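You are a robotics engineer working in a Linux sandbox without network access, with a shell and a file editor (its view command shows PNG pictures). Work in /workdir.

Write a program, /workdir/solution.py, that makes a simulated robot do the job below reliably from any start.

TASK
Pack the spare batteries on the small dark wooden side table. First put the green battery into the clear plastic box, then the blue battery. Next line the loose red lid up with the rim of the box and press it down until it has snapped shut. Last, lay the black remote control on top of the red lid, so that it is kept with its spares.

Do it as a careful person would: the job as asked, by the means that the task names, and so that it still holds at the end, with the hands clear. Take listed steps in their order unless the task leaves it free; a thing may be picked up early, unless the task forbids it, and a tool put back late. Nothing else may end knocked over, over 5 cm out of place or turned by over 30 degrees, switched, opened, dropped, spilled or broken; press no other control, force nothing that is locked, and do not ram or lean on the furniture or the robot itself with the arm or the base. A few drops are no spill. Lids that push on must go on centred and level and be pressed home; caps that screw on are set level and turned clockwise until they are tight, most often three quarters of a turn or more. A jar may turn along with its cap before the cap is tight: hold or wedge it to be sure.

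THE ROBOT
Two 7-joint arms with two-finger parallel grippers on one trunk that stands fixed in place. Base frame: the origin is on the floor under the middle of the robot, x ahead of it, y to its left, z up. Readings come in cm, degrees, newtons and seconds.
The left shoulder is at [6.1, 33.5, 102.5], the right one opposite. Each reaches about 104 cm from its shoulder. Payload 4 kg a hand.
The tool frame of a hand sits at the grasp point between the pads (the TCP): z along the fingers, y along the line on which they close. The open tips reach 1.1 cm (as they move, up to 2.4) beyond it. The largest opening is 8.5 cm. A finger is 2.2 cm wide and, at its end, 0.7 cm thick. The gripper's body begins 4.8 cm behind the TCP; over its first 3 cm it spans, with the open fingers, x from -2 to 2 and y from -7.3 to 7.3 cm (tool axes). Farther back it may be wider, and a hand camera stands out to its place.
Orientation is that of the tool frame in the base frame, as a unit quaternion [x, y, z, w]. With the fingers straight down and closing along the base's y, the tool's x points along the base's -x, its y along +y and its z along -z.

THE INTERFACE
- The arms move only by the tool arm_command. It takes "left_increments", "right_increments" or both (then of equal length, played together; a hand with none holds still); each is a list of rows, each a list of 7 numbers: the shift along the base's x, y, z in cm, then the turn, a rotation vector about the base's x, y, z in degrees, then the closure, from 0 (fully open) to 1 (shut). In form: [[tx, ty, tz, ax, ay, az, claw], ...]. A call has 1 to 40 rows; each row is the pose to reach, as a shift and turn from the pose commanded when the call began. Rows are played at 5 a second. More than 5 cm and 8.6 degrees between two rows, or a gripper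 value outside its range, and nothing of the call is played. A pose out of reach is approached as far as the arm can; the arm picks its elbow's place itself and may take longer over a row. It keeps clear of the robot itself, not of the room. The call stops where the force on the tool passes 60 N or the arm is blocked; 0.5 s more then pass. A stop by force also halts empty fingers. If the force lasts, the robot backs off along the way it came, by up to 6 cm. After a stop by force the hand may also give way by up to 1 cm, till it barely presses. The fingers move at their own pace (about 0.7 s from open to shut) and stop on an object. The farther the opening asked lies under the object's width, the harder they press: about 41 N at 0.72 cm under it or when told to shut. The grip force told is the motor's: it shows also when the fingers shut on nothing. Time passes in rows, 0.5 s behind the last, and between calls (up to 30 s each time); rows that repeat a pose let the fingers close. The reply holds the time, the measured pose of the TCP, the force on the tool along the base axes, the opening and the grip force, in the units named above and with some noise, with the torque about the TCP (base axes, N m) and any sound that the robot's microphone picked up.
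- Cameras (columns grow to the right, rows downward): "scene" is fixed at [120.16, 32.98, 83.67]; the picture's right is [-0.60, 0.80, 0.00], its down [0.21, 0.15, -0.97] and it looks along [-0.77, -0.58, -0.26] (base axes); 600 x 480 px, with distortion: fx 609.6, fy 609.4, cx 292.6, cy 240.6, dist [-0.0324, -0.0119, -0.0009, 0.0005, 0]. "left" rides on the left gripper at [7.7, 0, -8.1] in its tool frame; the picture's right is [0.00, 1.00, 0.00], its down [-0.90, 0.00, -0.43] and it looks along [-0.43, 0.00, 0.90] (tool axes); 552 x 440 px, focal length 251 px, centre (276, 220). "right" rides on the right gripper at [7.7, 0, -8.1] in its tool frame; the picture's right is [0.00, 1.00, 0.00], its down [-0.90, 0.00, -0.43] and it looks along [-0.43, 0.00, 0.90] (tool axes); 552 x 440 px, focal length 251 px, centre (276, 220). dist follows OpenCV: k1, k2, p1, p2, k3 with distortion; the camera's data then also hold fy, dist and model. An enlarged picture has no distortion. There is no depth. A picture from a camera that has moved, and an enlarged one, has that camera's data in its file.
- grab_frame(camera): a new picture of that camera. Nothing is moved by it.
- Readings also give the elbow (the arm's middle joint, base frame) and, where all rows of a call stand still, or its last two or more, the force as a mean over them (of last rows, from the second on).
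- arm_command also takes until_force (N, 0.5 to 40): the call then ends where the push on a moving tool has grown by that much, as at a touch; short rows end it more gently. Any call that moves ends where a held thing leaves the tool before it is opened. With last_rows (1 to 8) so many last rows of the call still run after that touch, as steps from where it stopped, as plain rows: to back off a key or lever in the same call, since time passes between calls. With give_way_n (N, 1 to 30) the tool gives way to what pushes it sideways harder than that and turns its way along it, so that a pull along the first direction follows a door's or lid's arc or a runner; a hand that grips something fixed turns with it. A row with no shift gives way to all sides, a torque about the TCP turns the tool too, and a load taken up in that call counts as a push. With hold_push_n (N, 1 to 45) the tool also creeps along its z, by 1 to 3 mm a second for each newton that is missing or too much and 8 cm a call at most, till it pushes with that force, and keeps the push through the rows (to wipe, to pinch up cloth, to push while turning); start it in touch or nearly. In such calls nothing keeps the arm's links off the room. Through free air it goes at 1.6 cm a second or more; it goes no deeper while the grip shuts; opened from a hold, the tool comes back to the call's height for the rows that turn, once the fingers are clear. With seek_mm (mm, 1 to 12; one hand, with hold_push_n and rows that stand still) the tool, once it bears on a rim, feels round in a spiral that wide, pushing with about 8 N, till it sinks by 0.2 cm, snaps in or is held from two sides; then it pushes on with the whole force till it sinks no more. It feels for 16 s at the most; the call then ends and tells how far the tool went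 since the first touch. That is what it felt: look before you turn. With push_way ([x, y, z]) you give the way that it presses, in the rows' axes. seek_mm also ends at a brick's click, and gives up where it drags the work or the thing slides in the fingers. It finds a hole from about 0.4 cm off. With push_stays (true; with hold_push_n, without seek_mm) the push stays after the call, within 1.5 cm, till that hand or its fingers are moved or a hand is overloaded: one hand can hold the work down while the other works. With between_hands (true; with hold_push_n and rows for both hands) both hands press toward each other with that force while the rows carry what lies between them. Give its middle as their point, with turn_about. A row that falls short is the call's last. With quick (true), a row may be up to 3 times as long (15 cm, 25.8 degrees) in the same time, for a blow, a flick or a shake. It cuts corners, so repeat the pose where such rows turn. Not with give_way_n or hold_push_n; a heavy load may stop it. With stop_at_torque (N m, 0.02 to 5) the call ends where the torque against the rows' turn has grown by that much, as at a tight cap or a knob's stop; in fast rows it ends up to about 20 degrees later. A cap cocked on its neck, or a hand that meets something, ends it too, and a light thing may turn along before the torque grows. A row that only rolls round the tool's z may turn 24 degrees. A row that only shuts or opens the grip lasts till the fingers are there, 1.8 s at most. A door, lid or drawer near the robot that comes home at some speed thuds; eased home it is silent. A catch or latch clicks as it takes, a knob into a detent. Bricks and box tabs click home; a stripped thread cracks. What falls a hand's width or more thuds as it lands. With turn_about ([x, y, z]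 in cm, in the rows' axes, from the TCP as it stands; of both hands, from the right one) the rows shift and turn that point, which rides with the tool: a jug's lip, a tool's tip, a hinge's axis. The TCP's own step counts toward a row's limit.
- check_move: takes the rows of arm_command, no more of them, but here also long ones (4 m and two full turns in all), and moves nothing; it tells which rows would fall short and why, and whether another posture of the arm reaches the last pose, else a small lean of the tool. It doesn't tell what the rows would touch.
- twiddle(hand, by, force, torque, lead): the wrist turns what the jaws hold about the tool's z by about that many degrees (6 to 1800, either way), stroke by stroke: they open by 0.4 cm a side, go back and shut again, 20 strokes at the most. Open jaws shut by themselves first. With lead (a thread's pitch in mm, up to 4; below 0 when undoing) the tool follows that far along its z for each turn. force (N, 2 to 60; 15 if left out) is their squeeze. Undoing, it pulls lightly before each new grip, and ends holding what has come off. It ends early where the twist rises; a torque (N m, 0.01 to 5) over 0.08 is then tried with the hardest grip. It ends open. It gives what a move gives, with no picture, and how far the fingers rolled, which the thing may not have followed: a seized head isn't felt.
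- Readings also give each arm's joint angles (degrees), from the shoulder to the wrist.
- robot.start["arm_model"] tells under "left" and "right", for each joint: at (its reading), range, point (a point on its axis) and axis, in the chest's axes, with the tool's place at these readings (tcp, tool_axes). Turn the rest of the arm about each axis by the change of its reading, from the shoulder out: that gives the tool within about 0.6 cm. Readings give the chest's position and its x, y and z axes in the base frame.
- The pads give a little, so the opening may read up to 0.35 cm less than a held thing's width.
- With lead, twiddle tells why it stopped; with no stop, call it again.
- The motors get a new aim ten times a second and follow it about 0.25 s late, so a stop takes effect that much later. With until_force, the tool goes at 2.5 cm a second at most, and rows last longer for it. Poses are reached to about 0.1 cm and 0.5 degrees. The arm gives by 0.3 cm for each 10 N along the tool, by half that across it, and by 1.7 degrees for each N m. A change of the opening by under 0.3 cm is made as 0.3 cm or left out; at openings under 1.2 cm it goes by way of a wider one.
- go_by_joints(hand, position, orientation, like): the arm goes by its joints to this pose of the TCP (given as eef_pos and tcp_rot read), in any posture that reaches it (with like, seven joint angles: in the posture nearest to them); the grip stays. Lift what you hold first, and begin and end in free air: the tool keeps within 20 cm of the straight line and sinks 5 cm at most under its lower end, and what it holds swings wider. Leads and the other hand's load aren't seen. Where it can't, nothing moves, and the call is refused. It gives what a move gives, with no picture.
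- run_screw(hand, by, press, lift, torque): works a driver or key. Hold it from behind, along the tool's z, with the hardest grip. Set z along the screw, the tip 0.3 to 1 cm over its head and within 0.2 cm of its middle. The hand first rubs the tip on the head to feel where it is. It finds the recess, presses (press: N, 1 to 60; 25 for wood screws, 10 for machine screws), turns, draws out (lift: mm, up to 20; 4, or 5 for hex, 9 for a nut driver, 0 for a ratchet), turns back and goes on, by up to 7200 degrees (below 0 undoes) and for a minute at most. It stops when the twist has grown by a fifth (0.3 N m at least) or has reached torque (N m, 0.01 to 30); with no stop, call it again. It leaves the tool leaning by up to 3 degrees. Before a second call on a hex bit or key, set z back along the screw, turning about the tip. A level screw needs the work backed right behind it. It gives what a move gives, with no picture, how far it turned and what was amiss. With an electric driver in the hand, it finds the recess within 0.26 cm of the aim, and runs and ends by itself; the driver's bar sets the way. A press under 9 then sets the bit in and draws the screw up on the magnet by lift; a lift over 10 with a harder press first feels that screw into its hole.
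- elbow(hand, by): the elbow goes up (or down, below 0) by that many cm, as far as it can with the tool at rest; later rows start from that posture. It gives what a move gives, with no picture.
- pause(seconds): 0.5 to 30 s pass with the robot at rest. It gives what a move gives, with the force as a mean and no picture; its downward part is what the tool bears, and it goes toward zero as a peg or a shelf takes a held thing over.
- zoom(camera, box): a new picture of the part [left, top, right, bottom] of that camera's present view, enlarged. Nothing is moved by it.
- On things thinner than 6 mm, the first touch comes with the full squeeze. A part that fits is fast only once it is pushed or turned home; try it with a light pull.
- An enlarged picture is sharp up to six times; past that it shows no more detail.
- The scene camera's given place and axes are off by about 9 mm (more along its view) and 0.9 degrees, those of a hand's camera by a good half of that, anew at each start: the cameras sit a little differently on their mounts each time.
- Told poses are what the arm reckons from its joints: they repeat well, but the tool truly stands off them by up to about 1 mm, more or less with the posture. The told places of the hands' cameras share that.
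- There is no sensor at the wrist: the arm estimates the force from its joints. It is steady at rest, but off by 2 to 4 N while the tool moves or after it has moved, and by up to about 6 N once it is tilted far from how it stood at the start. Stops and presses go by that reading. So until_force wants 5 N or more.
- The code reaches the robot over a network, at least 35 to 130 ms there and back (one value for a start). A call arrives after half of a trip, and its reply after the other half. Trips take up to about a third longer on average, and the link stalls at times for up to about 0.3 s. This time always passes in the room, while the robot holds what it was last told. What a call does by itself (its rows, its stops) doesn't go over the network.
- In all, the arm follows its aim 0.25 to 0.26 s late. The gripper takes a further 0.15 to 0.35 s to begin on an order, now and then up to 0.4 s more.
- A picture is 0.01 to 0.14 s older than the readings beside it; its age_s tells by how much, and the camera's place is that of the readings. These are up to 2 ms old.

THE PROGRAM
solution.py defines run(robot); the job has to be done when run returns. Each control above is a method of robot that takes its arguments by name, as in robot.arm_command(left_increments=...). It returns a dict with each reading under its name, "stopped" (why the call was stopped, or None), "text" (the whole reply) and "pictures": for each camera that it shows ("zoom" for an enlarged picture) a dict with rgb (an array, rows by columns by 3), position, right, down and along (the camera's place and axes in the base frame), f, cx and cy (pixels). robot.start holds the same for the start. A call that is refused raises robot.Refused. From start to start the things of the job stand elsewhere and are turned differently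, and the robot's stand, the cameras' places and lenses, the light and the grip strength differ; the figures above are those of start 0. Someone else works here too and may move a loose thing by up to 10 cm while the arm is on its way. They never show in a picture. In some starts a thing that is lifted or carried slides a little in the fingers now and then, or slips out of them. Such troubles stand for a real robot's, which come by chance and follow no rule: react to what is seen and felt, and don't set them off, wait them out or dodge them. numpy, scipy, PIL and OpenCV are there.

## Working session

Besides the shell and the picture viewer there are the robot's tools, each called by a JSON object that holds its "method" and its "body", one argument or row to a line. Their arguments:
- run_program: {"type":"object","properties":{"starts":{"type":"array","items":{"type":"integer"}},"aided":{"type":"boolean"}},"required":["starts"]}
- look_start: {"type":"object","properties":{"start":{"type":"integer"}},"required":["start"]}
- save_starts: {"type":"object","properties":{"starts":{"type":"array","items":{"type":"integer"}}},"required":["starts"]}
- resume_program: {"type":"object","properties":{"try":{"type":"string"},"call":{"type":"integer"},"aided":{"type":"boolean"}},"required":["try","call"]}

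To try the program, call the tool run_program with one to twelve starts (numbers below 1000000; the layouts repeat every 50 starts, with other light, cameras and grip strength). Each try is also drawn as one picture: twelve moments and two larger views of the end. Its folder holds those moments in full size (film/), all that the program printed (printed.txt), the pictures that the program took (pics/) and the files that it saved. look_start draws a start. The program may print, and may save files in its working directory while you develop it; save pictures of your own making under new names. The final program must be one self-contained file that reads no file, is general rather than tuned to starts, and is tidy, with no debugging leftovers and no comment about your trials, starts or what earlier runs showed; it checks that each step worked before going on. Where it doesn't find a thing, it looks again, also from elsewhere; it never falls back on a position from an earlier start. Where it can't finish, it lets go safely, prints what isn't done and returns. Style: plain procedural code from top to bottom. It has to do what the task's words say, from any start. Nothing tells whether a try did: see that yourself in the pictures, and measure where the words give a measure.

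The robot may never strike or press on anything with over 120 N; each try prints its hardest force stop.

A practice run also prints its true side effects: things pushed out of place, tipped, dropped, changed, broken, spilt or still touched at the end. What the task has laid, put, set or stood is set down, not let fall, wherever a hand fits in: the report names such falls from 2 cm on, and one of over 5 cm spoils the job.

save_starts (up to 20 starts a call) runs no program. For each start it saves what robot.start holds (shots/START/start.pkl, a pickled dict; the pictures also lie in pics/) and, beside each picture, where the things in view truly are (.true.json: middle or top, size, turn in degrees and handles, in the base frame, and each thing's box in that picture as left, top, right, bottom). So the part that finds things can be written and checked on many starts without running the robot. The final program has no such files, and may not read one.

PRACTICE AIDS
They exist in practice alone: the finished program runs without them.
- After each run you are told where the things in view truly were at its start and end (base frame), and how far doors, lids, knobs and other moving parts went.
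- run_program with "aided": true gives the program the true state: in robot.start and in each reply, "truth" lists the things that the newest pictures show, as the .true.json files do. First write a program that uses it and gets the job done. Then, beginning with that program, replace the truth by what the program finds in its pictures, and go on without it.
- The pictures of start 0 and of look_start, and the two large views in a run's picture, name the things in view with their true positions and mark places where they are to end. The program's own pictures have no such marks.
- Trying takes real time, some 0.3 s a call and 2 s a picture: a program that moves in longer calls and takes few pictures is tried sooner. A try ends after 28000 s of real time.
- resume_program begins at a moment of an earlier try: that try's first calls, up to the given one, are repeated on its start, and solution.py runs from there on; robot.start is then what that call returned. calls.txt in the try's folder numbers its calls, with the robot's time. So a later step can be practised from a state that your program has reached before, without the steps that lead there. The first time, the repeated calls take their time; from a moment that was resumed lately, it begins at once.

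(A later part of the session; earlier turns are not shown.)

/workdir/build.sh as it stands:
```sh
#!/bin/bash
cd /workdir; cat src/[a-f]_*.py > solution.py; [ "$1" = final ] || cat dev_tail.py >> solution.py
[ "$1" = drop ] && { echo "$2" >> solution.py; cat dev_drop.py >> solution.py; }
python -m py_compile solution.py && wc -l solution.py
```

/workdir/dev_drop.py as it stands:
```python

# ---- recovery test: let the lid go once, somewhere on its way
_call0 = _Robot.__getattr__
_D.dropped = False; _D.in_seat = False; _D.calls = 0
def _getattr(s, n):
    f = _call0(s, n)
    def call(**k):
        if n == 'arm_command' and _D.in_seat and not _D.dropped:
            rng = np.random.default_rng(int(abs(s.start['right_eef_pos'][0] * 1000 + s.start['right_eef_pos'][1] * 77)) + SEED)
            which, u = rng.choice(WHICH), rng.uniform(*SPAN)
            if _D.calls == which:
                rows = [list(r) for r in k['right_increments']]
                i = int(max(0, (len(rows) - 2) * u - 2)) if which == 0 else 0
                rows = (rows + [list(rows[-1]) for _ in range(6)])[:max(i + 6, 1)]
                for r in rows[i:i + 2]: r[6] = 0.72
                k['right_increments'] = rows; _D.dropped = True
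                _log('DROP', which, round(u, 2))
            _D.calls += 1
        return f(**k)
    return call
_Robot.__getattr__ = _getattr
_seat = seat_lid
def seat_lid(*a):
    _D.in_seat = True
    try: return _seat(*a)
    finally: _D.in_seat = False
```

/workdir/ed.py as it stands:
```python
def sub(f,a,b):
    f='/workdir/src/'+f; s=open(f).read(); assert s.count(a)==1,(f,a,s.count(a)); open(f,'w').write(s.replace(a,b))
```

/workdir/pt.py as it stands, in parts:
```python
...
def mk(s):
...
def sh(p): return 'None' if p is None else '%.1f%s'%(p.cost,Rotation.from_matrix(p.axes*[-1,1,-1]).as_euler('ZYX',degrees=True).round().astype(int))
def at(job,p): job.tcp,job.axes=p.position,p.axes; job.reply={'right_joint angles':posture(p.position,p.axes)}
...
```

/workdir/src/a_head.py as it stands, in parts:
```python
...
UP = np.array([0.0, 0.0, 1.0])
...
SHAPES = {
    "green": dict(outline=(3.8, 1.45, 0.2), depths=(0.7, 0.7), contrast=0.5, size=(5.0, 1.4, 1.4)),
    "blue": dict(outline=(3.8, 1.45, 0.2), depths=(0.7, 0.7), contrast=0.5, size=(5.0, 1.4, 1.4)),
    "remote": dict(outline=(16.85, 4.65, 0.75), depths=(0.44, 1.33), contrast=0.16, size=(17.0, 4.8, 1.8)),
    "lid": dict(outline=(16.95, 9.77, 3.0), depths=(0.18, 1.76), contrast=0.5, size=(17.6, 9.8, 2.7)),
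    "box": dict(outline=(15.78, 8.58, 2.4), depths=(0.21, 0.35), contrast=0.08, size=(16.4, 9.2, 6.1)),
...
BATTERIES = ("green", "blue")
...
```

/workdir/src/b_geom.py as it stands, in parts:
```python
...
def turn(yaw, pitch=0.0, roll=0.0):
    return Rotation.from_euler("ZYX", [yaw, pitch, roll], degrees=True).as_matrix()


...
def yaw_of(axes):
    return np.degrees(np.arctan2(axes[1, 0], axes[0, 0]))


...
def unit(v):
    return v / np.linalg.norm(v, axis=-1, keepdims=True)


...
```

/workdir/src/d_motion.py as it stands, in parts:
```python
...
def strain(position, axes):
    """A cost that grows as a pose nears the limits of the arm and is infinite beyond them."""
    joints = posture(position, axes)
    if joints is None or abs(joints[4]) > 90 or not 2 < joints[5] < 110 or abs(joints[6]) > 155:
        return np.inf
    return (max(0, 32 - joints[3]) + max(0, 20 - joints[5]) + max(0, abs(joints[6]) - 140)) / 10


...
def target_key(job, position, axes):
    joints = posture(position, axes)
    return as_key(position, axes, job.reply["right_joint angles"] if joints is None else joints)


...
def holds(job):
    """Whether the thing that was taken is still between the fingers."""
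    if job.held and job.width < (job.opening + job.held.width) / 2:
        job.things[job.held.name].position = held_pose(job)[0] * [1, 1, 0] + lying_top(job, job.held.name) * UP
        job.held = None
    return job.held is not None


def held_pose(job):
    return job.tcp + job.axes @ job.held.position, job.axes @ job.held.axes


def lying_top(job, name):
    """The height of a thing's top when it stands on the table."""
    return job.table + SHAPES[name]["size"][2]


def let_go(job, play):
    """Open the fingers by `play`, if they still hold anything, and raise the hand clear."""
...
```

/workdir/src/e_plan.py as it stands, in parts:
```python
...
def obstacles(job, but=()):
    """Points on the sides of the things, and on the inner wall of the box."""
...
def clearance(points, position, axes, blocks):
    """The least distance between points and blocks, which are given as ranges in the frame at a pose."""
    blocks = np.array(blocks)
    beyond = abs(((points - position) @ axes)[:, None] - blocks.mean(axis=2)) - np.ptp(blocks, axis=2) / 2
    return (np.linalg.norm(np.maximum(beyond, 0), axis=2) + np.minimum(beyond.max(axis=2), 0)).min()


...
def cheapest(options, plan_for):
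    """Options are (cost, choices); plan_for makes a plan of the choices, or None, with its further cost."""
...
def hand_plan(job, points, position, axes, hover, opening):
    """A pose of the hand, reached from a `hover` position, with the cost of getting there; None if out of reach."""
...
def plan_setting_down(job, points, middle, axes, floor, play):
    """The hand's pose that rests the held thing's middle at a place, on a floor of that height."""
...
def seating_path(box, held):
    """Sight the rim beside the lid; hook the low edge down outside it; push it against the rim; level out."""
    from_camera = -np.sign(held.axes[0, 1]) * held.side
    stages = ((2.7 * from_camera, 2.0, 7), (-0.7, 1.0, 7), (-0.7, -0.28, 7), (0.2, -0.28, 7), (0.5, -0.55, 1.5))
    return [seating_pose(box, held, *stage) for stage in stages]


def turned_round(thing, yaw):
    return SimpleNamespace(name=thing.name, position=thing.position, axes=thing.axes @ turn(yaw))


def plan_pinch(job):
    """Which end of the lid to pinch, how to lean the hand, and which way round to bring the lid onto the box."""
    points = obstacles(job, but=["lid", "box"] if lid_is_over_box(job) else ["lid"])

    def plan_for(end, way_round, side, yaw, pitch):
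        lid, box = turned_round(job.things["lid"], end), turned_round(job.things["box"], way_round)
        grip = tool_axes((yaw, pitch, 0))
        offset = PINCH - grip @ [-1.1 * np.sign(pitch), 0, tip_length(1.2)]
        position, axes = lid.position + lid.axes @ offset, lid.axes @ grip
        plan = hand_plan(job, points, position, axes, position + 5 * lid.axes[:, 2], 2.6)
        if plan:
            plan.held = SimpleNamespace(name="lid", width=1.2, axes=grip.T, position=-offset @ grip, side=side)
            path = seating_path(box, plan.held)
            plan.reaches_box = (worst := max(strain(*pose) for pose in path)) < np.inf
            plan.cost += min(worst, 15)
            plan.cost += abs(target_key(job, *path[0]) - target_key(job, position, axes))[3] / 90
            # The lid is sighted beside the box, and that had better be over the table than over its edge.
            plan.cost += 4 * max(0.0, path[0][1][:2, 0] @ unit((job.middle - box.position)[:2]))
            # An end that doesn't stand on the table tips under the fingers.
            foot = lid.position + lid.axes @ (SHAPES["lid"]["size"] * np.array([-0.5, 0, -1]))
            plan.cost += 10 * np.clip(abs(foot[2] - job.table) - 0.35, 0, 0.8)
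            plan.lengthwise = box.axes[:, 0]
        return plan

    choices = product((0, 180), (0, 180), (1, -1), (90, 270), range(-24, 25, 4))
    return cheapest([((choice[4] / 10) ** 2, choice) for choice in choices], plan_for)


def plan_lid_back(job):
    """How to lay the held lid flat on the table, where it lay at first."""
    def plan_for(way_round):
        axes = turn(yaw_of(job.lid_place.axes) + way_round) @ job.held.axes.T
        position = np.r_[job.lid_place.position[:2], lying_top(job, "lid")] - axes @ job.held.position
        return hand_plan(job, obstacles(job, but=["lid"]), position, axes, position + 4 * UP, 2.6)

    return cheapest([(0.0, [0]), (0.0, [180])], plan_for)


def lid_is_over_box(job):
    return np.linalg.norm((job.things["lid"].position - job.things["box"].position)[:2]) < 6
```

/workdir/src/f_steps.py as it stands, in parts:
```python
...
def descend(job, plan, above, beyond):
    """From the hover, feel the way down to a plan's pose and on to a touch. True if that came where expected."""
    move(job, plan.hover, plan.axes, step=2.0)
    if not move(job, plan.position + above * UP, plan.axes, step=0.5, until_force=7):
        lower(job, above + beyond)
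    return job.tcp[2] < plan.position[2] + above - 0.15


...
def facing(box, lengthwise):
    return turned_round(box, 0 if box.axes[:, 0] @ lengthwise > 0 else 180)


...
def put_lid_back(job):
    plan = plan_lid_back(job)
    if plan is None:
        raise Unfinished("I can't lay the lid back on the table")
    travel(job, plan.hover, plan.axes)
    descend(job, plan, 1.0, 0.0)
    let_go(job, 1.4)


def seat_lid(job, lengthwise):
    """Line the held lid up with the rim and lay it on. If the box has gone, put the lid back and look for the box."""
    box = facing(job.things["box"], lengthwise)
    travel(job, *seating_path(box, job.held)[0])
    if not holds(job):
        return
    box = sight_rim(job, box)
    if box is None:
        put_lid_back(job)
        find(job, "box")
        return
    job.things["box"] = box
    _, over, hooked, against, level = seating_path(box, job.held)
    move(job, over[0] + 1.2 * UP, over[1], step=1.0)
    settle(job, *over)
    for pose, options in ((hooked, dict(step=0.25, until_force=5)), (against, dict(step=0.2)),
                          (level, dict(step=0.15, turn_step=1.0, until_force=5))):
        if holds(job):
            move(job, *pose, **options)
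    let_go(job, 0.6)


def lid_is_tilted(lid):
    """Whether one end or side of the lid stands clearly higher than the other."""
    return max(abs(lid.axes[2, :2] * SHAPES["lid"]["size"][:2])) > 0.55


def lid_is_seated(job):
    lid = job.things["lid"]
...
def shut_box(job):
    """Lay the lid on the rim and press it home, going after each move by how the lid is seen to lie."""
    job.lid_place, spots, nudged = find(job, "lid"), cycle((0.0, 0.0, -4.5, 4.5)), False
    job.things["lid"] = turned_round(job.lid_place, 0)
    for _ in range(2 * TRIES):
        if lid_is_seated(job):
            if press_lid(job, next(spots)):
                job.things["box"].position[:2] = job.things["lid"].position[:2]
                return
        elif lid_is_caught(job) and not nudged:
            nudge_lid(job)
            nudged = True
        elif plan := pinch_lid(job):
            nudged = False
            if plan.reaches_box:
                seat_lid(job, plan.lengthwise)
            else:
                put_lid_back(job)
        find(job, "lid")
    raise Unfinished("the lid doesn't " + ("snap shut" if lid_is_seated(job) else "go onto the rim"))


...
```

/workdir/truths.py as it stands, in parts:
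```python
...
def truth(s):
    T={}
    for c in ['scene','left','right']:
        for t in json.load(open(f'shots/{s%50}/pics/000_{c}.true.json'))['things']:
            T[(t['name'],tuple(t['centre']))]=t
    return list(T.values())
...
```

```bash
cd /workdir && python - <<'E'
from ed import sub
sub('e_plan.py','''    """Which end of the lid to pinch, how to lean the hand, and which way round to bring the lid onto the box."""
    points = obstacles(job, but=["lid", "box"] if lid_is_over_box(job) else ["lid"])
''','''    """Which end of the lid to pinch, how to lean the hand, and which way round to bring the lid onto the box.

    A lid that hangs over the table's edge offers only one end. If that is a poor one for the box,
    `to_box` is false: the lid is first laid flat, farther in.
    """
    points = obstacles(job, but=["lid", "box"] if lid_is_over_box(job) else ["lid"])
    unmoved = np.linalg.norm(job.things["lid"].position - job.lid_place.position) < 1.5
    detour = 3.0 if unmoved and lid_is_tilted(job.things["lid"]) else 15.0
''')
sub('e_plan.py','''            plan.reaches_box = (worst := max(strain(*pose) for pose in path)) < np.inf
            plan.cost += min(worst, 15)
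            plan.cost += abs(target_key(job, *path[0]) - target_key(job, position, axes))[3] / 90
            # The lid is sighted beside the box, and that had better be over the table than over its edge.
            plan.cost += 4 * max(0.0, path[0][1][:2, 0] @ unit((job.middle - box.position)[:2]))
            # An end that doesn't stand on the table tips under the fingers.
            foot = lid.position + lid.axes @ (SHAPES["lid"]["size"] * np.array([-0.5, 0, -1]))
            plan.cost += 10 * np.clip(abs(foot[2] - job.table) - 0.35, 0, 0.8)
            plan.lengthwise = box.axes[:, 0]
''','''            onward = max(strain(*pose) for pose in path)
            onward += abs(target_key(job, *path[0]) - target_key(job, position, axes))[3] / 90
            # The lid is sighted beside the box, and that had better be over the table than over its edge.
            onward += 4 * max(0.0, path[0][1][:2, 0] @ unit((job.middle - box.position)[:2]))
            # An end that doesn't stand on the table tips under the fingers.
            foot = lid.position + lid.axes @ (SHAPES["lid"]["size"] * np.array([-0.5, 0, -1]))
            plan.cost += min(onward, detour) + 10 * np.clip(abs(foot[2] - job.table) - 0.35, 0, 0.8)
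            plan.to_box, plan.lengthwise = onward < detour, box.axes[:, 0]
''')
sub('e_plan.py','''    """How to lay the held lid flat on the table, where it lay at first."""
    def plan_for(way_round):
        axes = turn(yaw_of(job.lid_place.axes) + way_round) @ job.held.axes.T
        position = np.r_[job.lid_place.position[:2], lying_top(job, "lid")] - axes @ job.held.position
        return hand_plan(job, obstacles(job, but=["lid"]), position, axes, position + 4 * UP, 2.6)

    return cheapest([(0.0, [0]), (0.0, [180])], plan_for)
''','''    """How to lay the held lid flat on the table, a little nearer to its middle than it lay at first."""
    first, points = job.lid_place, obstacles(job, but=["lid"])
    inward = first.axes[:, :2] * np.sign((job.middle - first.position) @ first.axes[:, :2])

    def plan_for(along, across, swing, way_round):
        axes = turn(yaw_of(first.axes) + swing + way_round) @ job.held.axes.T
        return plan_setting_down(job, points, first.position + inward @ [along, across], axes, job.table, 1.4)

    choices = product((2.0, 2.7, 3.4), range(8), range(-30, 31, 10), (0, 180))
    return cheapest([(1.5 * (3.4 - c[0]) + abs(c[1] - 1) / 5 + abs(c[2]) / 25, c) for c in choices], plan_for)


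def lid_is_tilted(lid):
    """Whether one end or side of the lid stands clearly higher than the other."""
    return max(abs(lid.axes[2, :2] * SHAPES["lid"]["size"][:2])) > 0.55
''')
sub('f_steps.py','''def lid_is_tilted(lid):
    """Whether one end or side of the lid stands clearly higher than the other."""
    return max(abs(lid.axes[2, :2] * SHAPES["lid"]["size"][:2])) > 0.55


''','')
sub('f_steps.py','if plan.reaches_box:','if plan.to_box:')
sub('f_steps.py','''    descend(job, plan, 1.0, 0.0)
    let_go(job, 1.4)
''','''    if holds(job):
        descend(job, plan, 1.0, 0.0)
    let_go(job, 1.4)
''')
E
cat > pl.py <<'E'
from pt import *
for s in range(30):
    job=mk(s); t=[t for t in truth(s) if t['name']=='lid'][0]
    lid=job.things['lid']
    if t['centre'][2]<48.6: lid.axes=turn(-90,3.6); lid.position[2]=49.2
    job.lid_place=turned_round(lid,0)
    for n in BATTERIES: job.things[n].position=job.things['box'].position-4.4*UP
    box=job.things['box']; p=plan_pinch(job); o=''
    job.held=p.held; at(job,p); t0=time.time(); q=plan_lid_back(job); t0=time.time()-t0; at(job,q); pos,ax=held_pose(job)
    c=clearance(obstacles(job,['lid']),pos-1.35*UP,ax,[np.c_[-np.array(SHAPES['lid']['size']),SHAPES['lid']['size']]/2])
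    o='back %s d %s yaw %d c %.1f %.1fs'%(sh(q),pos-lid.position,round(yaw_of(ax))%180,c,t0)
    if not p.to_box:
        job.things['lid']=SimpleNamespace(name='lid',position=pos,axes=ax); job.held=None; p=plan_pinch(job); o+=' RELAY'
    P=seating_path(facing(box,p.lengthwise),p.held); c=P[0][0]+P[0][1]@p.held.position
    print(s,'tilt' if t['centre'][2]<48.6 else '    ',o,'%s>%s'%(sh(p),target_key(job,*P[0])[3:].round().astype(int)),'out %.1f'%(-(c-box.position)[:2]@unit((job.middle-box.position)[:2])))
E
python pl.py
```

```text
0      back 0.0[180   4   0] d [1.  3.4 0. ] yaw 90 c 1.7 0.0s 1.3[180   4   0]>[172  11   0] out -2.5
1      back 0.0[180  -8   0] d [1.  3.4 0. ] yaw 90 c 3.4 0.0s 1.3[180  -8   0]>[127 -15   0] out -2.5
2      back 0.0[180  -4   0] d [1.  3.4 0. ] yaw 90 c 3.4 0.0s 0.4[180  -4   0]>[194   3   0] out -1.0
3      back 0.0[180   0   0] d [1.  3.4 0. ] yaw 90 c 1.4 0.0s 0.7[180   0   0]>[122  -7   0] out -2.5
4      back 0.0[180  -4   0] d [1.  3.4 0. ] yaw 90 c 4.6 0.0s 0.4[180  -4   0]>[169   3   0] out -2.4
5 tilt back 0.8[180   0   0] d [5.   3.39 0.5 ] yaw 90 c 1.3 0.0s RELAY 1.7[180   8   0]>[165  15   0] out -2.5
6      back 0.1[180  -4   0] d [1.  3.4 0. ] yaw 90 c 0.5 0.0s 1.2[180  -4   0]>[ 96 -11   0] out -2.4
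7 tilt back 0.0[180   0   0] d [1.   3.39 0.5 ] yaw 90 c 4.0 0.0s 0.1[180   0  -4]>[180   7   0] out -1.9
8      back 0.0[180  -4   0] d [1.  3.4 0. ] yaw 90 c 6.2 0.0s 0.7[180  -4   0]>[162   3   0] out -2.5
9      back 1.6[-150   -4    0] d [0.  3.4 0. ] yaw 120 c 0.9 0.1s 1.4[180  -4   0]>[ 75 -11   0] out -1.6
10 tilt back 0.0[180  -4   0] d [1.   3.39 0.5 ] yaw 90 c 2.0 0.0s RELAY 1.0[180  -4   0]>[106 -11   0] out -2.4
11 tilt back 0.0[180  -4   0] d [1.   3.39 0.5 ] yaw 90 c 2.4 0.0s 1.0[-180   -4   -4]>[208 -11   0] out 0.1
12      back 0.0[180  -8   0] d [1.  3.4 0. ] yaw 90 c 5.7 0.0s 1.4[180  -8   0]>[116 -15   0] out -2.4
13      back 0.0[180   0   0] d [1.  3.4 0. ] yaw 90 c 2.5 0.0s 0.6[180   0   0]>[131  -7   0] out -2.5
14      back 0.0[180   0   0] d [1.  3.4 0. ] yaw 90 c 3.4 0.0s 0.3[180   0   0]>[206   7   0] out -0.5
15      back 0.0[180   0   0] d [1.  3.4 0. ] yaw 90 c 3.1 0.0s 0.1[180   0   0]>[175   7   0] out -1.4
16      back 0.1[180  -4   0] d [1.  3.4 0. ] yaw 90 c 3.4 0.0s 1.2[180  -4   0]>[127 -11   0] out -2.5
17 tilt back 0.4[180   0   0] d [3.   3.39 0.5 ] yaw 90 c 0.8 0.0s RELAY 1.0[180   0   0]>[93 -7  0] out -1.9
18      back 0.0[180  12   0] d [1.  3.4 0. ] yaw 90 c 3.2 0.0s 2.2[180  12   0]>[199  19   0] out -0.8
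19      back 0.0[180   0   0] d [1.  3.4 0. ] yaw 90 c 2.5 0.0s 0.2[180   0   0]>[171   7   0] out -1.6
20      back 0.0[180  12   0] d [1.  3.4 0. ] yaw 90 c 3.4 0.0s 1.8[180  12   0]>[199  19   0] out -0.6
21      back 0.0[180  -4   0] d [1.  3.4 0. ] yaw 90 c 3.4 0.0s 1.0[180  -4   0]>[114   3   0] out -2.3
22 tilt back 0.4[180   0   0] d [3.   3.39 0.5 ] yaw 90 c 0.6 0.0s RELAY 0.2[180   0   0]>[160   7   0] out -2.7
23      back 0.3[180  -4   0] d [1.  3.4 0. ] yaw 90 c 0.4 0.0s 0.8[180  -4   0]>[161   3   0] out -2.9
24      back 1.2[180   4   0] d [1.  3.4 0. ] yaw 90 c 3.4 0.1s 2.7[180   4   0]>[171  11   0] out -2.6
25      back 0.0[180   0   0] d [1.  3.4 0. ] yaw 90 c 3.4 0.0s 0.8[180   0   0]>[246   7   0] out 0.0
26      back 0.0[180  -4   0] d [1.  3.4 0. ] yaw 90 c 3.4 0.0s 1.5[180  -4   0]>[ 79 -11   0] out -1.1
27      back 1.3[170   0   0] d [4.  3.4 0. ] yaw 80 c 0.5 0.1s 0.1[180   0   0]>[180   7   0] out -1.4
28 tilt back 0.0[180  -4   0] d [1.   3.39 0.5 ] yaw 90 c 1.8 0.0s 0.7[-180   -4   -4]>[203   3   0] out -0.4
29      back 0.0[180   0   0] d [1.  3.4 0. ] yaw 90 c 3.2 0.0s 0.4[180   0   0]>[151   7   0] out -2.7
```

```bash
cd /workdir && ./build.sh final && awk 'length>120{print NR": "$0}' solution.py; ./build.sh
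```

```text
1128 solution.py
291:     values = np.hstack([sample(view, view.channel["remote"], lines)[:, sample(view, view.seen, lines).min(axis=0) > 0.99]
586:     return cheapest([(1.5 * (c[0] != job.by_ends) * battery + (c[2] / 15) ** 2 + (c[3] / 25) ** 2 + (c[4] / 7) ** 2, c) for c in choices], plan_for)
649:         return hand_plan(job, points, position, axes, np.r_[position[:2], max(position[2] + 3, lying_top(job, "box") + 4)], 0.0)
1056:         stopped = note(job, job.robot.arm_command(right_increments=rows, hold_push_n=45, push_way=[0, 0, -1]))["stopped"]
1193 solution.py
```

{"method": "run_program", "body": {
  "starts": [55,60,67,72,73,76,77,78,79,105,110,117],
  "aided": true
}}

```text
start 55: the program ran to its end; ended at 231 s after 134 calls; force stops 0; side effects: none; picture: runs/031_start55/film.png
truly, at the start (base frame, cm): rechargeable battery middle [77.8, 5.6, 47.7], turned 88.0 degrees; food box middle [82.0, -21.9, 50.0], turned 75.0 degrees; rechargeable battery middle [68.6, -6.6, 47.7], turned 37.0 degrees; disc player remote middle [56.6, 0.2, 47.9], turned -5.0 degrees; lid middle [59.5, -19.5, 48.3], turned -90.0 degrees; disc player remote eject button middle [56.1, 6.9, 49.0], slid to -0.0 (shut 0.0, open 0.2); disc player remote play button middle [55.9, 4.5, 49.0], slid to -0.0 (shut 0.0, open 0.2); disc player remote stop button middle [58.1, 4.3, 49.0], slid to -0.0 (shut 0.0, open 0.2); grey cushion middle [27.1, -48.0, 52.3]
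truly, at the end (base frame, cm): rechargeable battery middle [83.8, -18.4, 48.1], turned 79.0 degrees; food box middle [82.7, -22.0, 50.0], turned 75.0 degrees; rechargeable battery middle [82.4, -22.8, 48.1], turned 76.0 degrees; disc player remote middle [82.5, -22.0, 54.7], turned -14.0 degrees; lid middle [82.7, -22.0, 52.9], turned -105.0 degrees; disc player remote play button middle [82.5, -17.6, 55.8], slid to -0.0 (shut 0.0, open 0.2); disc player remote eject button middle [83.1, -15.3, 55.8], slid to -0.0 (shut 0.0, open 0.2); disc player remote stop button middle [84.6, -18.2, 55.8], slid to -0.0 (shut 0.0, open 0.2); coaster middle [82.0, -2.4, 47.2], turned -90.0 degrees
truly, parts that move: disc player remote eject button slides from 0 (shut) to 2 (open) mm: -0 at the start, -0 to -0 on the way, -0 at the end; disc player remote play button slides from 0 (shut) to 2 (open) mm: -0 at the start, -0 to -0 on the way, -0 at the end; disc player remote stop button slides from 0 (shut) to 2 (open) mm: -0 at the start, -0 to -0 on the way, -0 at the end
Done: both batteries are in the shut box and the remote lies on its lid.

start 60: the program ran to its end; ended at 215 s after 124 calls; force stops 0; side effects: none; picture: runs/031_start60/film.png
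truly, at the start (base frame, cm): rechargeable battery middle [69.0, 0.6, 47.7], turned -138.0 degrees; food box middle [71.0, -27.0, 50.0], turned -164.0 degrees; rechargeable battery middle [64.0, -13.3, 47.7], turned -87.0 degrees; disc player remote middle [55.9, -1.7, 47.9], turned 38.0 degrees; lid middle [54.5, -25.2, 48.3], turned -90.0 degrees; disc player remote eject button middle [51.0, 2.8, 49.0], slid to -0.0 (shut 0.0, open 0.2); disc player remote play button middle [52.5, 0.9, 49.0], slid to -0.0 (shut 0.0, open 0.2); disc player remote stop button middle [54.2, 2.3, 49.0], slid to -0.0 (shut 0.0, open 0.2); grey cushion middle [22.1, -53.0, 52.3]
truly, at the end (base frame, cm): rechargeable battery middle [73.8, -25.6, 48.1], turned -163.0 degrees; food box middle [70.7, -26.4, 50.0], turned -164.0 degrees; rechargeable battery middle [67.5, -27.4, 48.1], turned -163.0 degrees; disc player remote middle [70.6, -26.3, 54.7], turned 106.0 degrees; lid middle [70.7, -26.4, 52.9], turned -164.0 degrees; disc player remote stop button middle [66.2, -26.4, 55.8], slid to -0.0 (shut 0.0, open 0.2); disc player remote play button middle [66.8, -28.5, 55.8], slid to -0.0 (shut 0.0, open 0.2); disc player remote eject button middle [64.5, -29.2, 55.8], slid to -0.0 (shut 0.0, open 0.2); coaster middle [77.0, -8.1, 47.2], turned -90.0 degrees
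truly, parts that move: disc player remote eject button slides from 0 (shut) to 2 (open) mm: -0 at the start, -0 to -0 on the way, -0 at the end; disc player remote play button slides from 0 (shut) to 2 (open) mm: -0 at the start, -0 to -0 on the way, -0 at the end; disc player remote stop button slides from 0 (shut) to 2 (open) mm: -0 at the start, -0 to -0 on the way, -0 at the end
Done: both batteries are in the shut box and the remote lies on its lid.

start 67: the program ran to its end; ended at 216 s after 122 calls; force stops 0; side effects: none; picture: runs/031_start67/film.png
truly, at the start (base frame, cm): rechargeable battery middle [68.5, 4.8, 47.7], turned 37.0 degrees; food box middle [74.8, -22.9, 50.0], turned 3.0 degrees; rechargeable battery middle [66.4, -13.0, 47.7], turned 148.0 degrees; disc player remote middle [56.3, -2.1, 47.9], turned -57.0 degrees; lid middle [54.5, -20.5, 48.3], turned -90.0 degrees; disc player remote eject button middle [61.3, 2.4, 49.0], slid to -0.0 (shut 0.0, open 0.2); disc player remote play button middle [59.2, 1.1, 49.0], slid to -0.0 (shut 0.0, open 0.2); disc player remote stop button middle [60.4, -0.8, 49.0], slid to -0.0 (shut 0.0, open 0.2); coaster middle [77.0, -3.4, 47.2], turned -90.0 degrees
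truly, at the end (base frame, cm): rechargeable battery middle [76.3, -20.6, 48.1], turned 90.0 degrees; food box middle [74.7, -22.5, 50.0], turned 3.0 degrees; rechargeable battery middle [75.7, -23.9, 48.1], turned 94.0 degrees; disc player remote middle [74.8, -22.4, 54.7], turned -86.0 degrees; lid middle [74.7, -22.5, 52.9], turned -177.0 degrees; disc player remote play button middle [78.9, -21.0, 55.8], slid to -0.0 (shut 0.0, open 0.2); disc player remote stop button middle [79.0, -23.2, 55.8], slid to -0.0 (shut 0.0, open 0.2); disc player remote eject button middle [81.3, -20.8, 55.8], slid to -0.0 (shut 0.0, open 0.2); coaster middle [77.0, -3.4, 47.2], turned -90.0 degrees
truly, parts that move: disc player remote eject button slides from 0 (shut) to 2 (open) mm: -0 at the start, -0 to -0 on the way, -0 at the end; disc player remote play button slides from 0 (shut) to 2 (open) mm: -0 at the start, -0 to -0 on the way, -0 at the end; disc player remote stop button slides from 0 (shut) to 2 (open) mm: -0 at the start, -0 to -0 on the way, -0 at the end
Done: both batteries are in the shut box and the remote lies on its lid.

start 72: the program ran to its end; ended at 202 s after 122 calls; force stops 0; side effects: none; picture: runs/031_start72/film.png
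truly, at the start (base frame, cm): rechargeable battery middle [69.5, -2.2, 47.7], turned 0.0 degrees; food box middle [75.5, -21.3, 50.0], turned 70.0 degrees; rechargeable battery middle [66.0, -9.2, 47.7], turned -90.0 degrees; disc player remote middle [54.3, 0.2, 47.9], turned -10.0 degrees; lid middle [54.5, -21.2, 48.3], turned -90.0 degrees; disc player remote eject button middle [54.3, 6.9, 49.0], slid to -0.0 (shut 0.0, open 0.2); disc player remote stop button middle [56.1, 4.2, 49.0], slid to -0.0 (shut 0.0, open 0.2); disc player remote play button middle [53.9, 4.5, 49.0], slid to -0.0 (shut 0.0, open 0.2); coaster middle [77.0, -4.2, 47.2], turned -90.0 degrees; grey cushion middle [22.1, -48.0, 52.3]
truly, at the end (base frame, cm): rechargeable battery middle [77.0, -18.4, 48.1], turned -109.0 degrees; food box middle [75.9, -21.5, 50.0], turned 70.0 degrees; rechargeable battery middle [74.9, -24.6, 48.1], turned -107.0 degrees; disc player remote middle [75.8, -21.4, 54.7], turned -20.0 degrees; lid middle [75.9, -21.5, 52.9], turned -110.0 degrees; disc player remote eject button middle [77.0, -14.9, 55.8], slid to -0.0 (shut 0.0, open 0.2); disc player remote stop button middle [78.3, -17.9, 55.8], slid to -0.0 (shut 0.0, open 0.2); disc player remote play button middle [76.2, -17.1, 55.8], slid to -0.0 (shut 0.0, open 0.2); coaster middle [77.0, -4.2, 47.2], turned -90.0 degrees
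truly, parts that move: disc player remote eject button slides from 0 (shut) to 2 (open) mm: -0 at the start, -0 to -0 on the way, -0 at the end; disc player remote stop button slides from 0 (shut) to 2 (open) mm: -0 at the start, -0 to -0 on the way, -0 at the end; disc player remote play button slides from 0 (shut) to 2 (open) mm: -0 at the start, -0 to -0 on the way, -0 at the end
Done: both batteries are in the shut box and the remote lies on its lid.

start 73: the program ran to its end; ended at 175 s after 105 calls; force stops 0; side effects: none; picture: runs/031_start73/film.png
truly, at the start (base frame, cm): rechargeable battery middle [68.5, -1.4, 47.7], turned 137.0 degrees; food box middle [77.4, -23.9, 50.0], turned 71.0 degrees; rechargeable battery middle [62.7, -30.6, 47.7], turned -16.0 degrees; disc player remote middle [57.0, -2.1, 47.9], turned -12.0 degrees; lid middle [54.5, -23.4, 48.8], turned -90.0 degrees; disc player remote eject button middle [57.3, 4.6, 49.0], slid to -0.0 (shut 0.0, open 0.2); disc player remote play button middle [56.8, 2.2, 49.0], slid to -0.0 (shut 0.0, open 0.2); disc player remote stop button middle [58.9, 1.8, 49.0], slid to -0.0 (shut 0.0, open 0.2); grey cushion middle [22.1, -53.0, 52.3]; coaster middle [77.0, -6.4, 47.2], turned -90.0 degrees
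truly, at the end (base frame, cm): rechargeable battery middle [79.3, -21.5, 48.1], turned 73.0 degrees; food box middle [78.1, -24.5, 50.0], turned 71.0 degrees; rechargeable battery middle [77.2, -27.8, 48.1], turned 71.0 degrees; disc player remote middle [78.0, -24.5, 54.7], turned -19.0 degrees; lid middle [78.1, -24.5, 52.9], turned -109.0 degrees; disc player remote play button middle [78.3, -20.1, 55.8], slid to -0.0 (shut 0.0, open 0.2); disc player remote eject button middle [79.1, -17.9, 55.8], slid to -0.0 (shut 0.0, open 0.2); disc player remote stop button middle [80.4, -20.8, 55.8], slid to -0.0 (shut 0.0, open 0.2); coaster middle [77.0, -6.4, 47.2], turned -90.0 degrees
truly, parts that move: disc player remote eject button slides from 0 (shut) to 2 (open) mm: -0 at the start, -0 to -0 on the way, -0 at the end; disc player remote play button slides from 0 (shut) to 2 (open) mm: -0 at the start, -0 to -0 on the way, -0 at the end; disc player remote stop button slides from 0 (shut) to 2 (open) mm: -0 at the start, -0 to -0 on the way, -0 at the end
Done: both batteries are in the shut box and the remote lies on its lid.

start 76: the program ran to its end; ended at 189 s after 104 calls; force stops 0; side effects: none; picture: runs/031_start76/film.png
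truly, at the start (base frame, cm): rechargeable battery middle [61.1, 4.0, 47.7], turned 0.0 degrees; food box middle [64.7, -11.3, 50.0], turned 169.0 degrees; rechargeable battery middle [57.6, -3.0, 47.7], turned -90.0 degrees; disc player remote middle [49.6, 3.0, 47.9], turned -90.0 degrees; lid middle [46.1, -15.0, 48.8], turned -90.0 degrees; disc player remote eject button middle [56.2, 4.1, 49.0], slid to -0.0 (shut 0.0, open 0.2); disc player remote play button middle [53.8, 4.1, 49.0], slid to -0.0 (shut 0.0, open 0.2); disc player remote stop button middle [53.8, 1.9, 49.0], slid to -0.0 (shut 0.0, open 0.2); coaster middle [68.6, 2.0, 47.2], turned -90.0 degrees
truly, at the end (base frame, cm): rechargeable battery middle [66.0, -13.1, 48.1], turned 81.0 degrees; food box middle [64.7, -10.8, 50.0], turned 168.0 degrees; rechargeable battery middle [63.4, -9.1, 48.1], turned -99.0 degrees; disc player remote middle [64.7, -10.8, 54.7], turned -101.0 degrees; lid middle [64.7, -10.8, 52.9], turned 168.0 degrees; disc player remote play button middle [69.0, -10.5, 55.8], slid to -0.0 (shut 0.0, open 0.2); disc player remote eject button middle [71.4, -10.9, 55.8], slid to -0.0 (shut 0.0, open 0.2); disc player remote stop button middle [68.6, -12.6, 55.8], slid to -0.0 (shut 0.0, open 0.2); coaster middle [68.6, 2.0, 47.2], turned -90.0 degrees
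truly, parts that move: disc player remote eject button slides from 0 (shut) to 2 (open) mm: -0 at the start, -0 to -0 on the way, -0 at the end; disc player remote play button slides from 0 (shut) to 2 (open) mm: -0 at the start, -0 to -0 on the way, -0 at the end; disc player remote stop button slides from 0 (shut) to 2 (open) mm: -0 at the start, -0 to -0 on the way, -0 at the end
Done: both batteries are in the shut box and the remote lies on its lid.

start 77: the program ran to its end; ended at 178 s after 104 calls; force stops 0; side effects: none; picture: runs/031_start77/film.png
truly, at the start (base frame, cm): rechargeable battery middle [72.8, 6.4, 47.7], turned 169.0 degrees; food box middle [69.0, -19.2, 50.0], turned -90.0 degrees; rechargeable battery middle [62.6, -4.2, 47.7], turned 9.0 degrees; disc player remote middle [53.8, 0.1, 47.9], turned 163.0 degrees; lid middle [54.5, -19.2, 48.8], turned -90.0 degrees; disc player remote stop button middle [51.5, -3.6, 49.0], slid to -0.0 (shut 0.0, open 0.2); disc player remote play button middle [53.6, -4.2, 49.0], slid to -0.0 (shut 0.0, open 0.2); disc player remote eject button middle [52.9, -6.5, 49.0], slid to -0.0 (shut 0.0, open 0.2); coaster middle [77.0, -2.2, 47.2], turned -90.0 degrees; grey cushion middle [22.1, -48.0, 52.3]
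truly, at the end (base frame, cm): rechargeable battery middle [69.7, -23.0, 48.1], turned 90.0 degrees; food box middle [69.5, -19.3, 50.0], turned -90.0 degrees; rechargeable battery middle [69.7, -16.1, 48.1], turned 90.0 degrees; disc player remote middle [69.4, -19.3, 54.7], turned 180.0 degrees; lid middle [69.5, -19.3, 52.9], turned -90.0 degrees; disc player remote stop button middle [68.3, -23.5, 55.8], slid to -0.0 (shut 0.0, open 0.2); disc player remote play button middle [70.5, -23.5, 55.8], slid to -0.0 (shut 0.0, open 0.2); disc player remote eject button middle [70.5, -25.9, 55.8], slid to -0.0 (shut 0.0, open 0.2); coaster middle [77.0, -2.2, 47.2], turned -90.0 degrees
truly, parts that move: disc player remote stop button slides from 0 (shut) to 2 (open) mm: -0 at the start, -0 to -0 on the way, -0 at the end; disc player remote play button slides from 0 (shut) to 2 (open) mm: -0 at the start, -0 to -0 on the way, -0 at the end; disc player remote eject button slides from 0 (shut) to 2 (open) mm: -0 at the start, -0 to -0 on the way, -0 at the end
Done: both batteries are in the shut box and the remote lies on its lid.

start 78: the program ran to its end; ended at 175 s after 104 calls; force stops 0; side effects: none; picture: runs/031_start78/film.png
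truly, at the start (base frame, cm): rechargeable battery middle [74.7, 6.0, 47.7], turned -101.0 degrees; food box middle [68.8, -21.3, 50.0], turned -67.0 degrees; rechargeable battery middle [58.1, -2.2, 47.7], turned 137.0 degrees; disc player remote middle [48.8, 3.2, 47.9], turned -14.0 degrees; lid middle [49.5, -19.5, 48.3], turned -90.0 degrees; disc player remote stop button middle [50.9, 7.0, 49.0], slid to -0.0 (shut 0.0, open 0.2); disc player remote eject button middle [49.4, 9.9, 49.0], slid to -0.0 (shut 0.0, open 0.2); disc player remote play button middle [48.8, 7.5, 49.0], slid to -0.0 (shut 0.0, open 0.2); coaster middle [72.0, -2.3, 47.2], turned -90.0 degrees
truly, at the end (base frame, cm): rechargeable battery middle [68.3, -18.2, 48.1], turned -62.0 degrees; food box middle [69.1, -21.2, 50.0], turned -66.0 degrees; rechargeable battery middle [70.9, -24.1, 48.1], turned 115.0 degrees; disc player remote middle [69.1, -21.1, 54.7], turned 25.0 degrees; lid middle [69.1, -21.2, 52.9], turned -66.0 degrees; disc player remote play button middle [66.4, -17.7, 55.8], slid to -0.0 (shut 0.0, open 0.2); disc player remote eject button middle [65.4, -15.5, 55.8], slid to -0.0 (shut 0.0, open 0.2); disc player remote stop button middle [68.4, -16.8, 55.8], slid to -0.0 (shut 0.0, open 0.2); coaster middle [72.0, -2.3, 47.2], turned -90.0 degrees
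truly, parts that move: disc player remote stop button slides from 0 (shut) to 2 (open) mm: -0 at the start, -0 to -0 on the way, -0 at the end; disc player remote eject button slides from 0 (shut) to 2 (open) mm: -0 at the start, -0 to -0 on the way, -0 at the end; disc player remote play button slides from 0 (shut) to 2 (open) mm: -0 at the start, -0 to -0 on the way, -0 at the end
Done: both batteries are in the shut box and the remote lies on its lid.

start 79: the program ran to its end; ended at 182 s after 106 calls; force stops 0; side effects: none; picture: runs/031_start79/film.png
truly, at the start (base frame, cm): rechargeable battery middle [76.9, 4.0, 47.7], turned 0.0 degrees; food box middle [78.9, -19.3, 50.0], turned 61.0 degrees; rechargeable battery middle [66.3, -2.1, 47.7], turned 81.0 degrees; disc player remote middle [59.7, 4.4, 47.9], turned -102.0 degrees; lid middle [61.9, -15.0, 48.8], turned -90.0 degrees; disc player remote play button middle [64.0, 4.6, 49.0], slid to -0.0 (shut 0.0, open 0.2); disc player remote stop button middle [63.6, 2.5, 49.0], slid to -0.0 (shut 0.0, open 0.2); disc player remote eject button middle [66.4, 4.1, 49.0], slid to -0.0 (shut 0.0, open 0.2); grey cushion middle [27.1, -48.0, 52.3]
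truly, at the end (base frame, cm): rechargeable battery middle [81.5, -19.0, 48.1], turned 153.0 degrees; food box middle [79.4, -19.6, 50.0], turned 61.0 degrees; rechargeable battery middle [79.4, -17.9, 48.1], turned -26.0 degrees; disc player remote middle [79.2, -19.6, 54.7], turned -28.0 degrees; lid middle [79.4, -19.6, 52.9], turned -119.0 degrees; disc player remote play button middle [80.2, -15.4, 55.8], slid to -0.0 (shut 0.0, open 0.2); disc player remote eject button middle [81.3, -13.3, 55.8], slid to -0.0 (shut 0.0, open 0.2); disc player remote stop button middle [82.2, -16.4, 55.8], slid to -0.0 (shut 0.0, open 0.2); coaster middle [84.4, 2.0, 47.2], turned -90.0 degrees
truly, parts that move: disc player remote play button slides from 0 (shut) to 2 (open) mm: -0 at the start, -0 to -0 on the way, -0 at the end; disc player remote stop button slides from 0 (shut) to 2 (open) mm: -0 at the start, -0 to -0 on the way, -0 at the end; disc player remote eject button slides from 0 (shut) to 2 (open) mm: -0 at the start, -0 to -0 on the way, -0 at the end
Done: both batteries are in the shut box and the remote lies on its lid.

start 105: the program ran to its end; ended at 318 s after 198 calls; force stops 0; side effects: none; picture: runs/031_start105/film.png
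truly, at the start (base frame, cm): rechargeable battery middle [77.8, 5.6, 47.7], turned 88.0 degrees; food box middle [82.0, -21.9, 50.0], turned 75.0 degrees; rechargeable battery middle [68.6, -6.6, 47.7], turned 37.0 degrees; disc player remote middle [56.6, 0.2, 47.9], turned -5.0 degrees; lid middle [59.5, -19.5, 48.3], turned -90.0 degrees; red patterned cushion middle [58.1, 68.8, 52.9]; mustard cushion middle [70.8, 68.4, 55.6]; mustard cushion middle [81.0, 60.6, 55.4]
truly, at the end (base frame, cm): rechargeable battery middle [82.1, -17.9, 48.1], turned 75.0 degrees; food box middle [80.8, -21.2, 50.0], turned 72.0 degrees; rechargeable battery middle [80.5, -22.1, 48.1], turned 73.0 degrees; disc player remote middle [80.9, -21.1, 54.7], turned -18.0 degrees; lid middle [80.8, -21.2, 52.9], turned -108.0 degrees; disc player remote eject button middle [81.9, -14.5, 55.8], slid to -0.0 (shut 0.0, open 0.2); disc player remote play button middle [81.2, -16.8, 55.8], slid to -0.0 (shut 0.0, open 0.2); disc player remote stop button middle [83.2, -17.5, 55.8], slid to -0.0 (shut 0.0, open 0.2); coaster middle [82.0, -2.4, 47.2], turned -90.0 degrees
truly, parts that move: disc player remote stop button slides from 0 (shut) to 2 (open) mm: -0 at the start, -0 to -0 on the way, -0 at the end; disc player remote play button slides from 0 (shut) to 2 (open) mm: -0 at the start, -0 to -0 on the way, -0 at the end; disc player remote eject button slides from 0 (shut) to 2 (open) mm: -0 at the start, -0 to -0 on the way, -0 at the end
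Done: both batteries are in the shut box and the remote lies on its lid.

start 110: the program ran to its end; ended at 206 s after 122 calls; force stops 0; side effects: none; picture: runs/031_start110/film.png
truly, at the start (base frame, cm): rechargeable battery middle [69.0, 0.6, 47.7], turned -138.0 degrees; food box middle [71.0, -27.0, 50.0], turned -164.0 degrees; rechargeable battery middle [64.0, -13.3, 47.7], turned -87.0 degrees; disc player remote middle [55.9, -1.7, 47.9], turned 38.0 degrees; lid middle [54.5, -25.2, 48.3], turned -90.0 degrees; disc player remote eject button middle [51.0, 2.8, 49.0], slid to -0.0 (shut 0.0, open 0.2); disc player remote stop button middle [54.2, 2.3, 49.0], slid to -0.0 (shut 0.0, open 0.2); disc player remote play button middle [52.5, 0.9, 49.0], slid to -0.0 (shut 0.0, open 0.2); coaster middle [77.0, -8.1, 47.2], turned -90.0 degrees
truly, at the end (base frame, cm): rechargeable battery middle [74.3, -26.6, 48.1], turned -164.0 degrees; food box middle [71.0, -27.5, 50.0], turned -164.0 degrees; rechargeable battery middle [67.8, -28.3, 48.1], turned -163.0 degrees; disc player remote middle [71.1, -27.3, 54.7], turned 106.0 degrees; lid middle [71.0, -27.5, 52.9], turned -165.0 degrees; disc player remote stop button middle [66.8, -27.4, 55.8], slid to -0.0 (shut 0.0, open 0.2); disc player remote play button middle [67.3, -29.5, 55.8], slid to -0.0 (shut 0.0, open 0.2); disc player remote eject button middle [65.0, -30.2, 55.8], slid to -0.0 (shut 0.0, open 0.2); coaster middle [77.0, -8.1, 47.2], turned -90.0 degrees
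truly, parts that move: disc player remote eject button slides from 0 (shut) to 2 (open) mm: -0 at the start, -0 to -0 on the way, -0 at the end; disc player remote stop button slides from 0 (shut) to 2 (open) mm: -0 at the start, -0 to -0 on the way, -0 at the end; disc player remote play button slides from 0 (shut) to 2 (open) mm: -0 at the start, -0 to -0 on the way, -0 at the end
Done: both batteries are in the shut box and the remote lies on its lid.

start 117: the program ran to its end; ended at 211 s after 122 calls; force stops 0; side effects: none; picture: runs/031_start117/film.png
truly, at the start (base frame, cm): rechargeable battery middle [68.5, 4.8, 47.7], turned 37.0 degrees; food box middle [74.8, -22.9, 50.0], turned 3.0 degrees; rechargeable battery middle [66.4, -13.0, 47.7], turned 148.0 degrees; disc player remote middle [56.3, -2.1, 47.9], turned -57.0 degrees; lid middle [54.5, -20.5, 48.3], turned -90.0 degrees; disc player remote eject button middle [61.3, 2.4, 49.0], slid to -0.0 (shut 0.0, open 0.2); disc player remote play button middle [59.2, 1.1, 49.0], slid to -0.0 (shut 0.0, open 0.2); disc player remote stop button middle [60.4, -0.8, 49.0], slid to -0.0 (shut 0.0, open 0.2)
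truly, at the end (base frame, cm): rechargeable battery middle [76.2, -20.5, 48.1], turned 91.0 degrees; food box middle [74.8, -22.4, 50.0], turned 3.0 degrees; rechargeable battery middle [76.5, -23.7, 48.1], turned 94.0 degrees; disc player remote middle [74.6, -22.4, 54.7], turned -87.0 degrees; lid middle [74.8, -22.4, 52.9], turned -177.0 degrees; disc player remote play button middle [78.7, -21.0, 55.8], slid to -0.0 (shut 0.0, open 0.2); disc player remote stop button middle [78.9, -23.2, 55.8], slid to -0.0 (shut 0.0, open 0.2); disc player remote eject button middle [81.1, -20.9, 55.8], slid to -0.0 (shut 0.0, open 0.2); coaster middle [77.0, -3.4, 47.2], turned -90.0 degrees
truly, parts that move: disc player remote eject button slides from 0 (shut) to 2 (open) mm: -0 at the start, -0 to -0 on the way, -0 at the end; disc player remote play button slides from 0 (shut) to 2 (open) mm: -0 at the start, -0 to -0 on the way, -0 at the end; disc player remote stop button slides from 0 (shut) to 2 (open) mm: -0 at the start, -0 to -0 on the way, -0 at the end
Done: both batteries are in the shut box and the remote lies on its lid.
```

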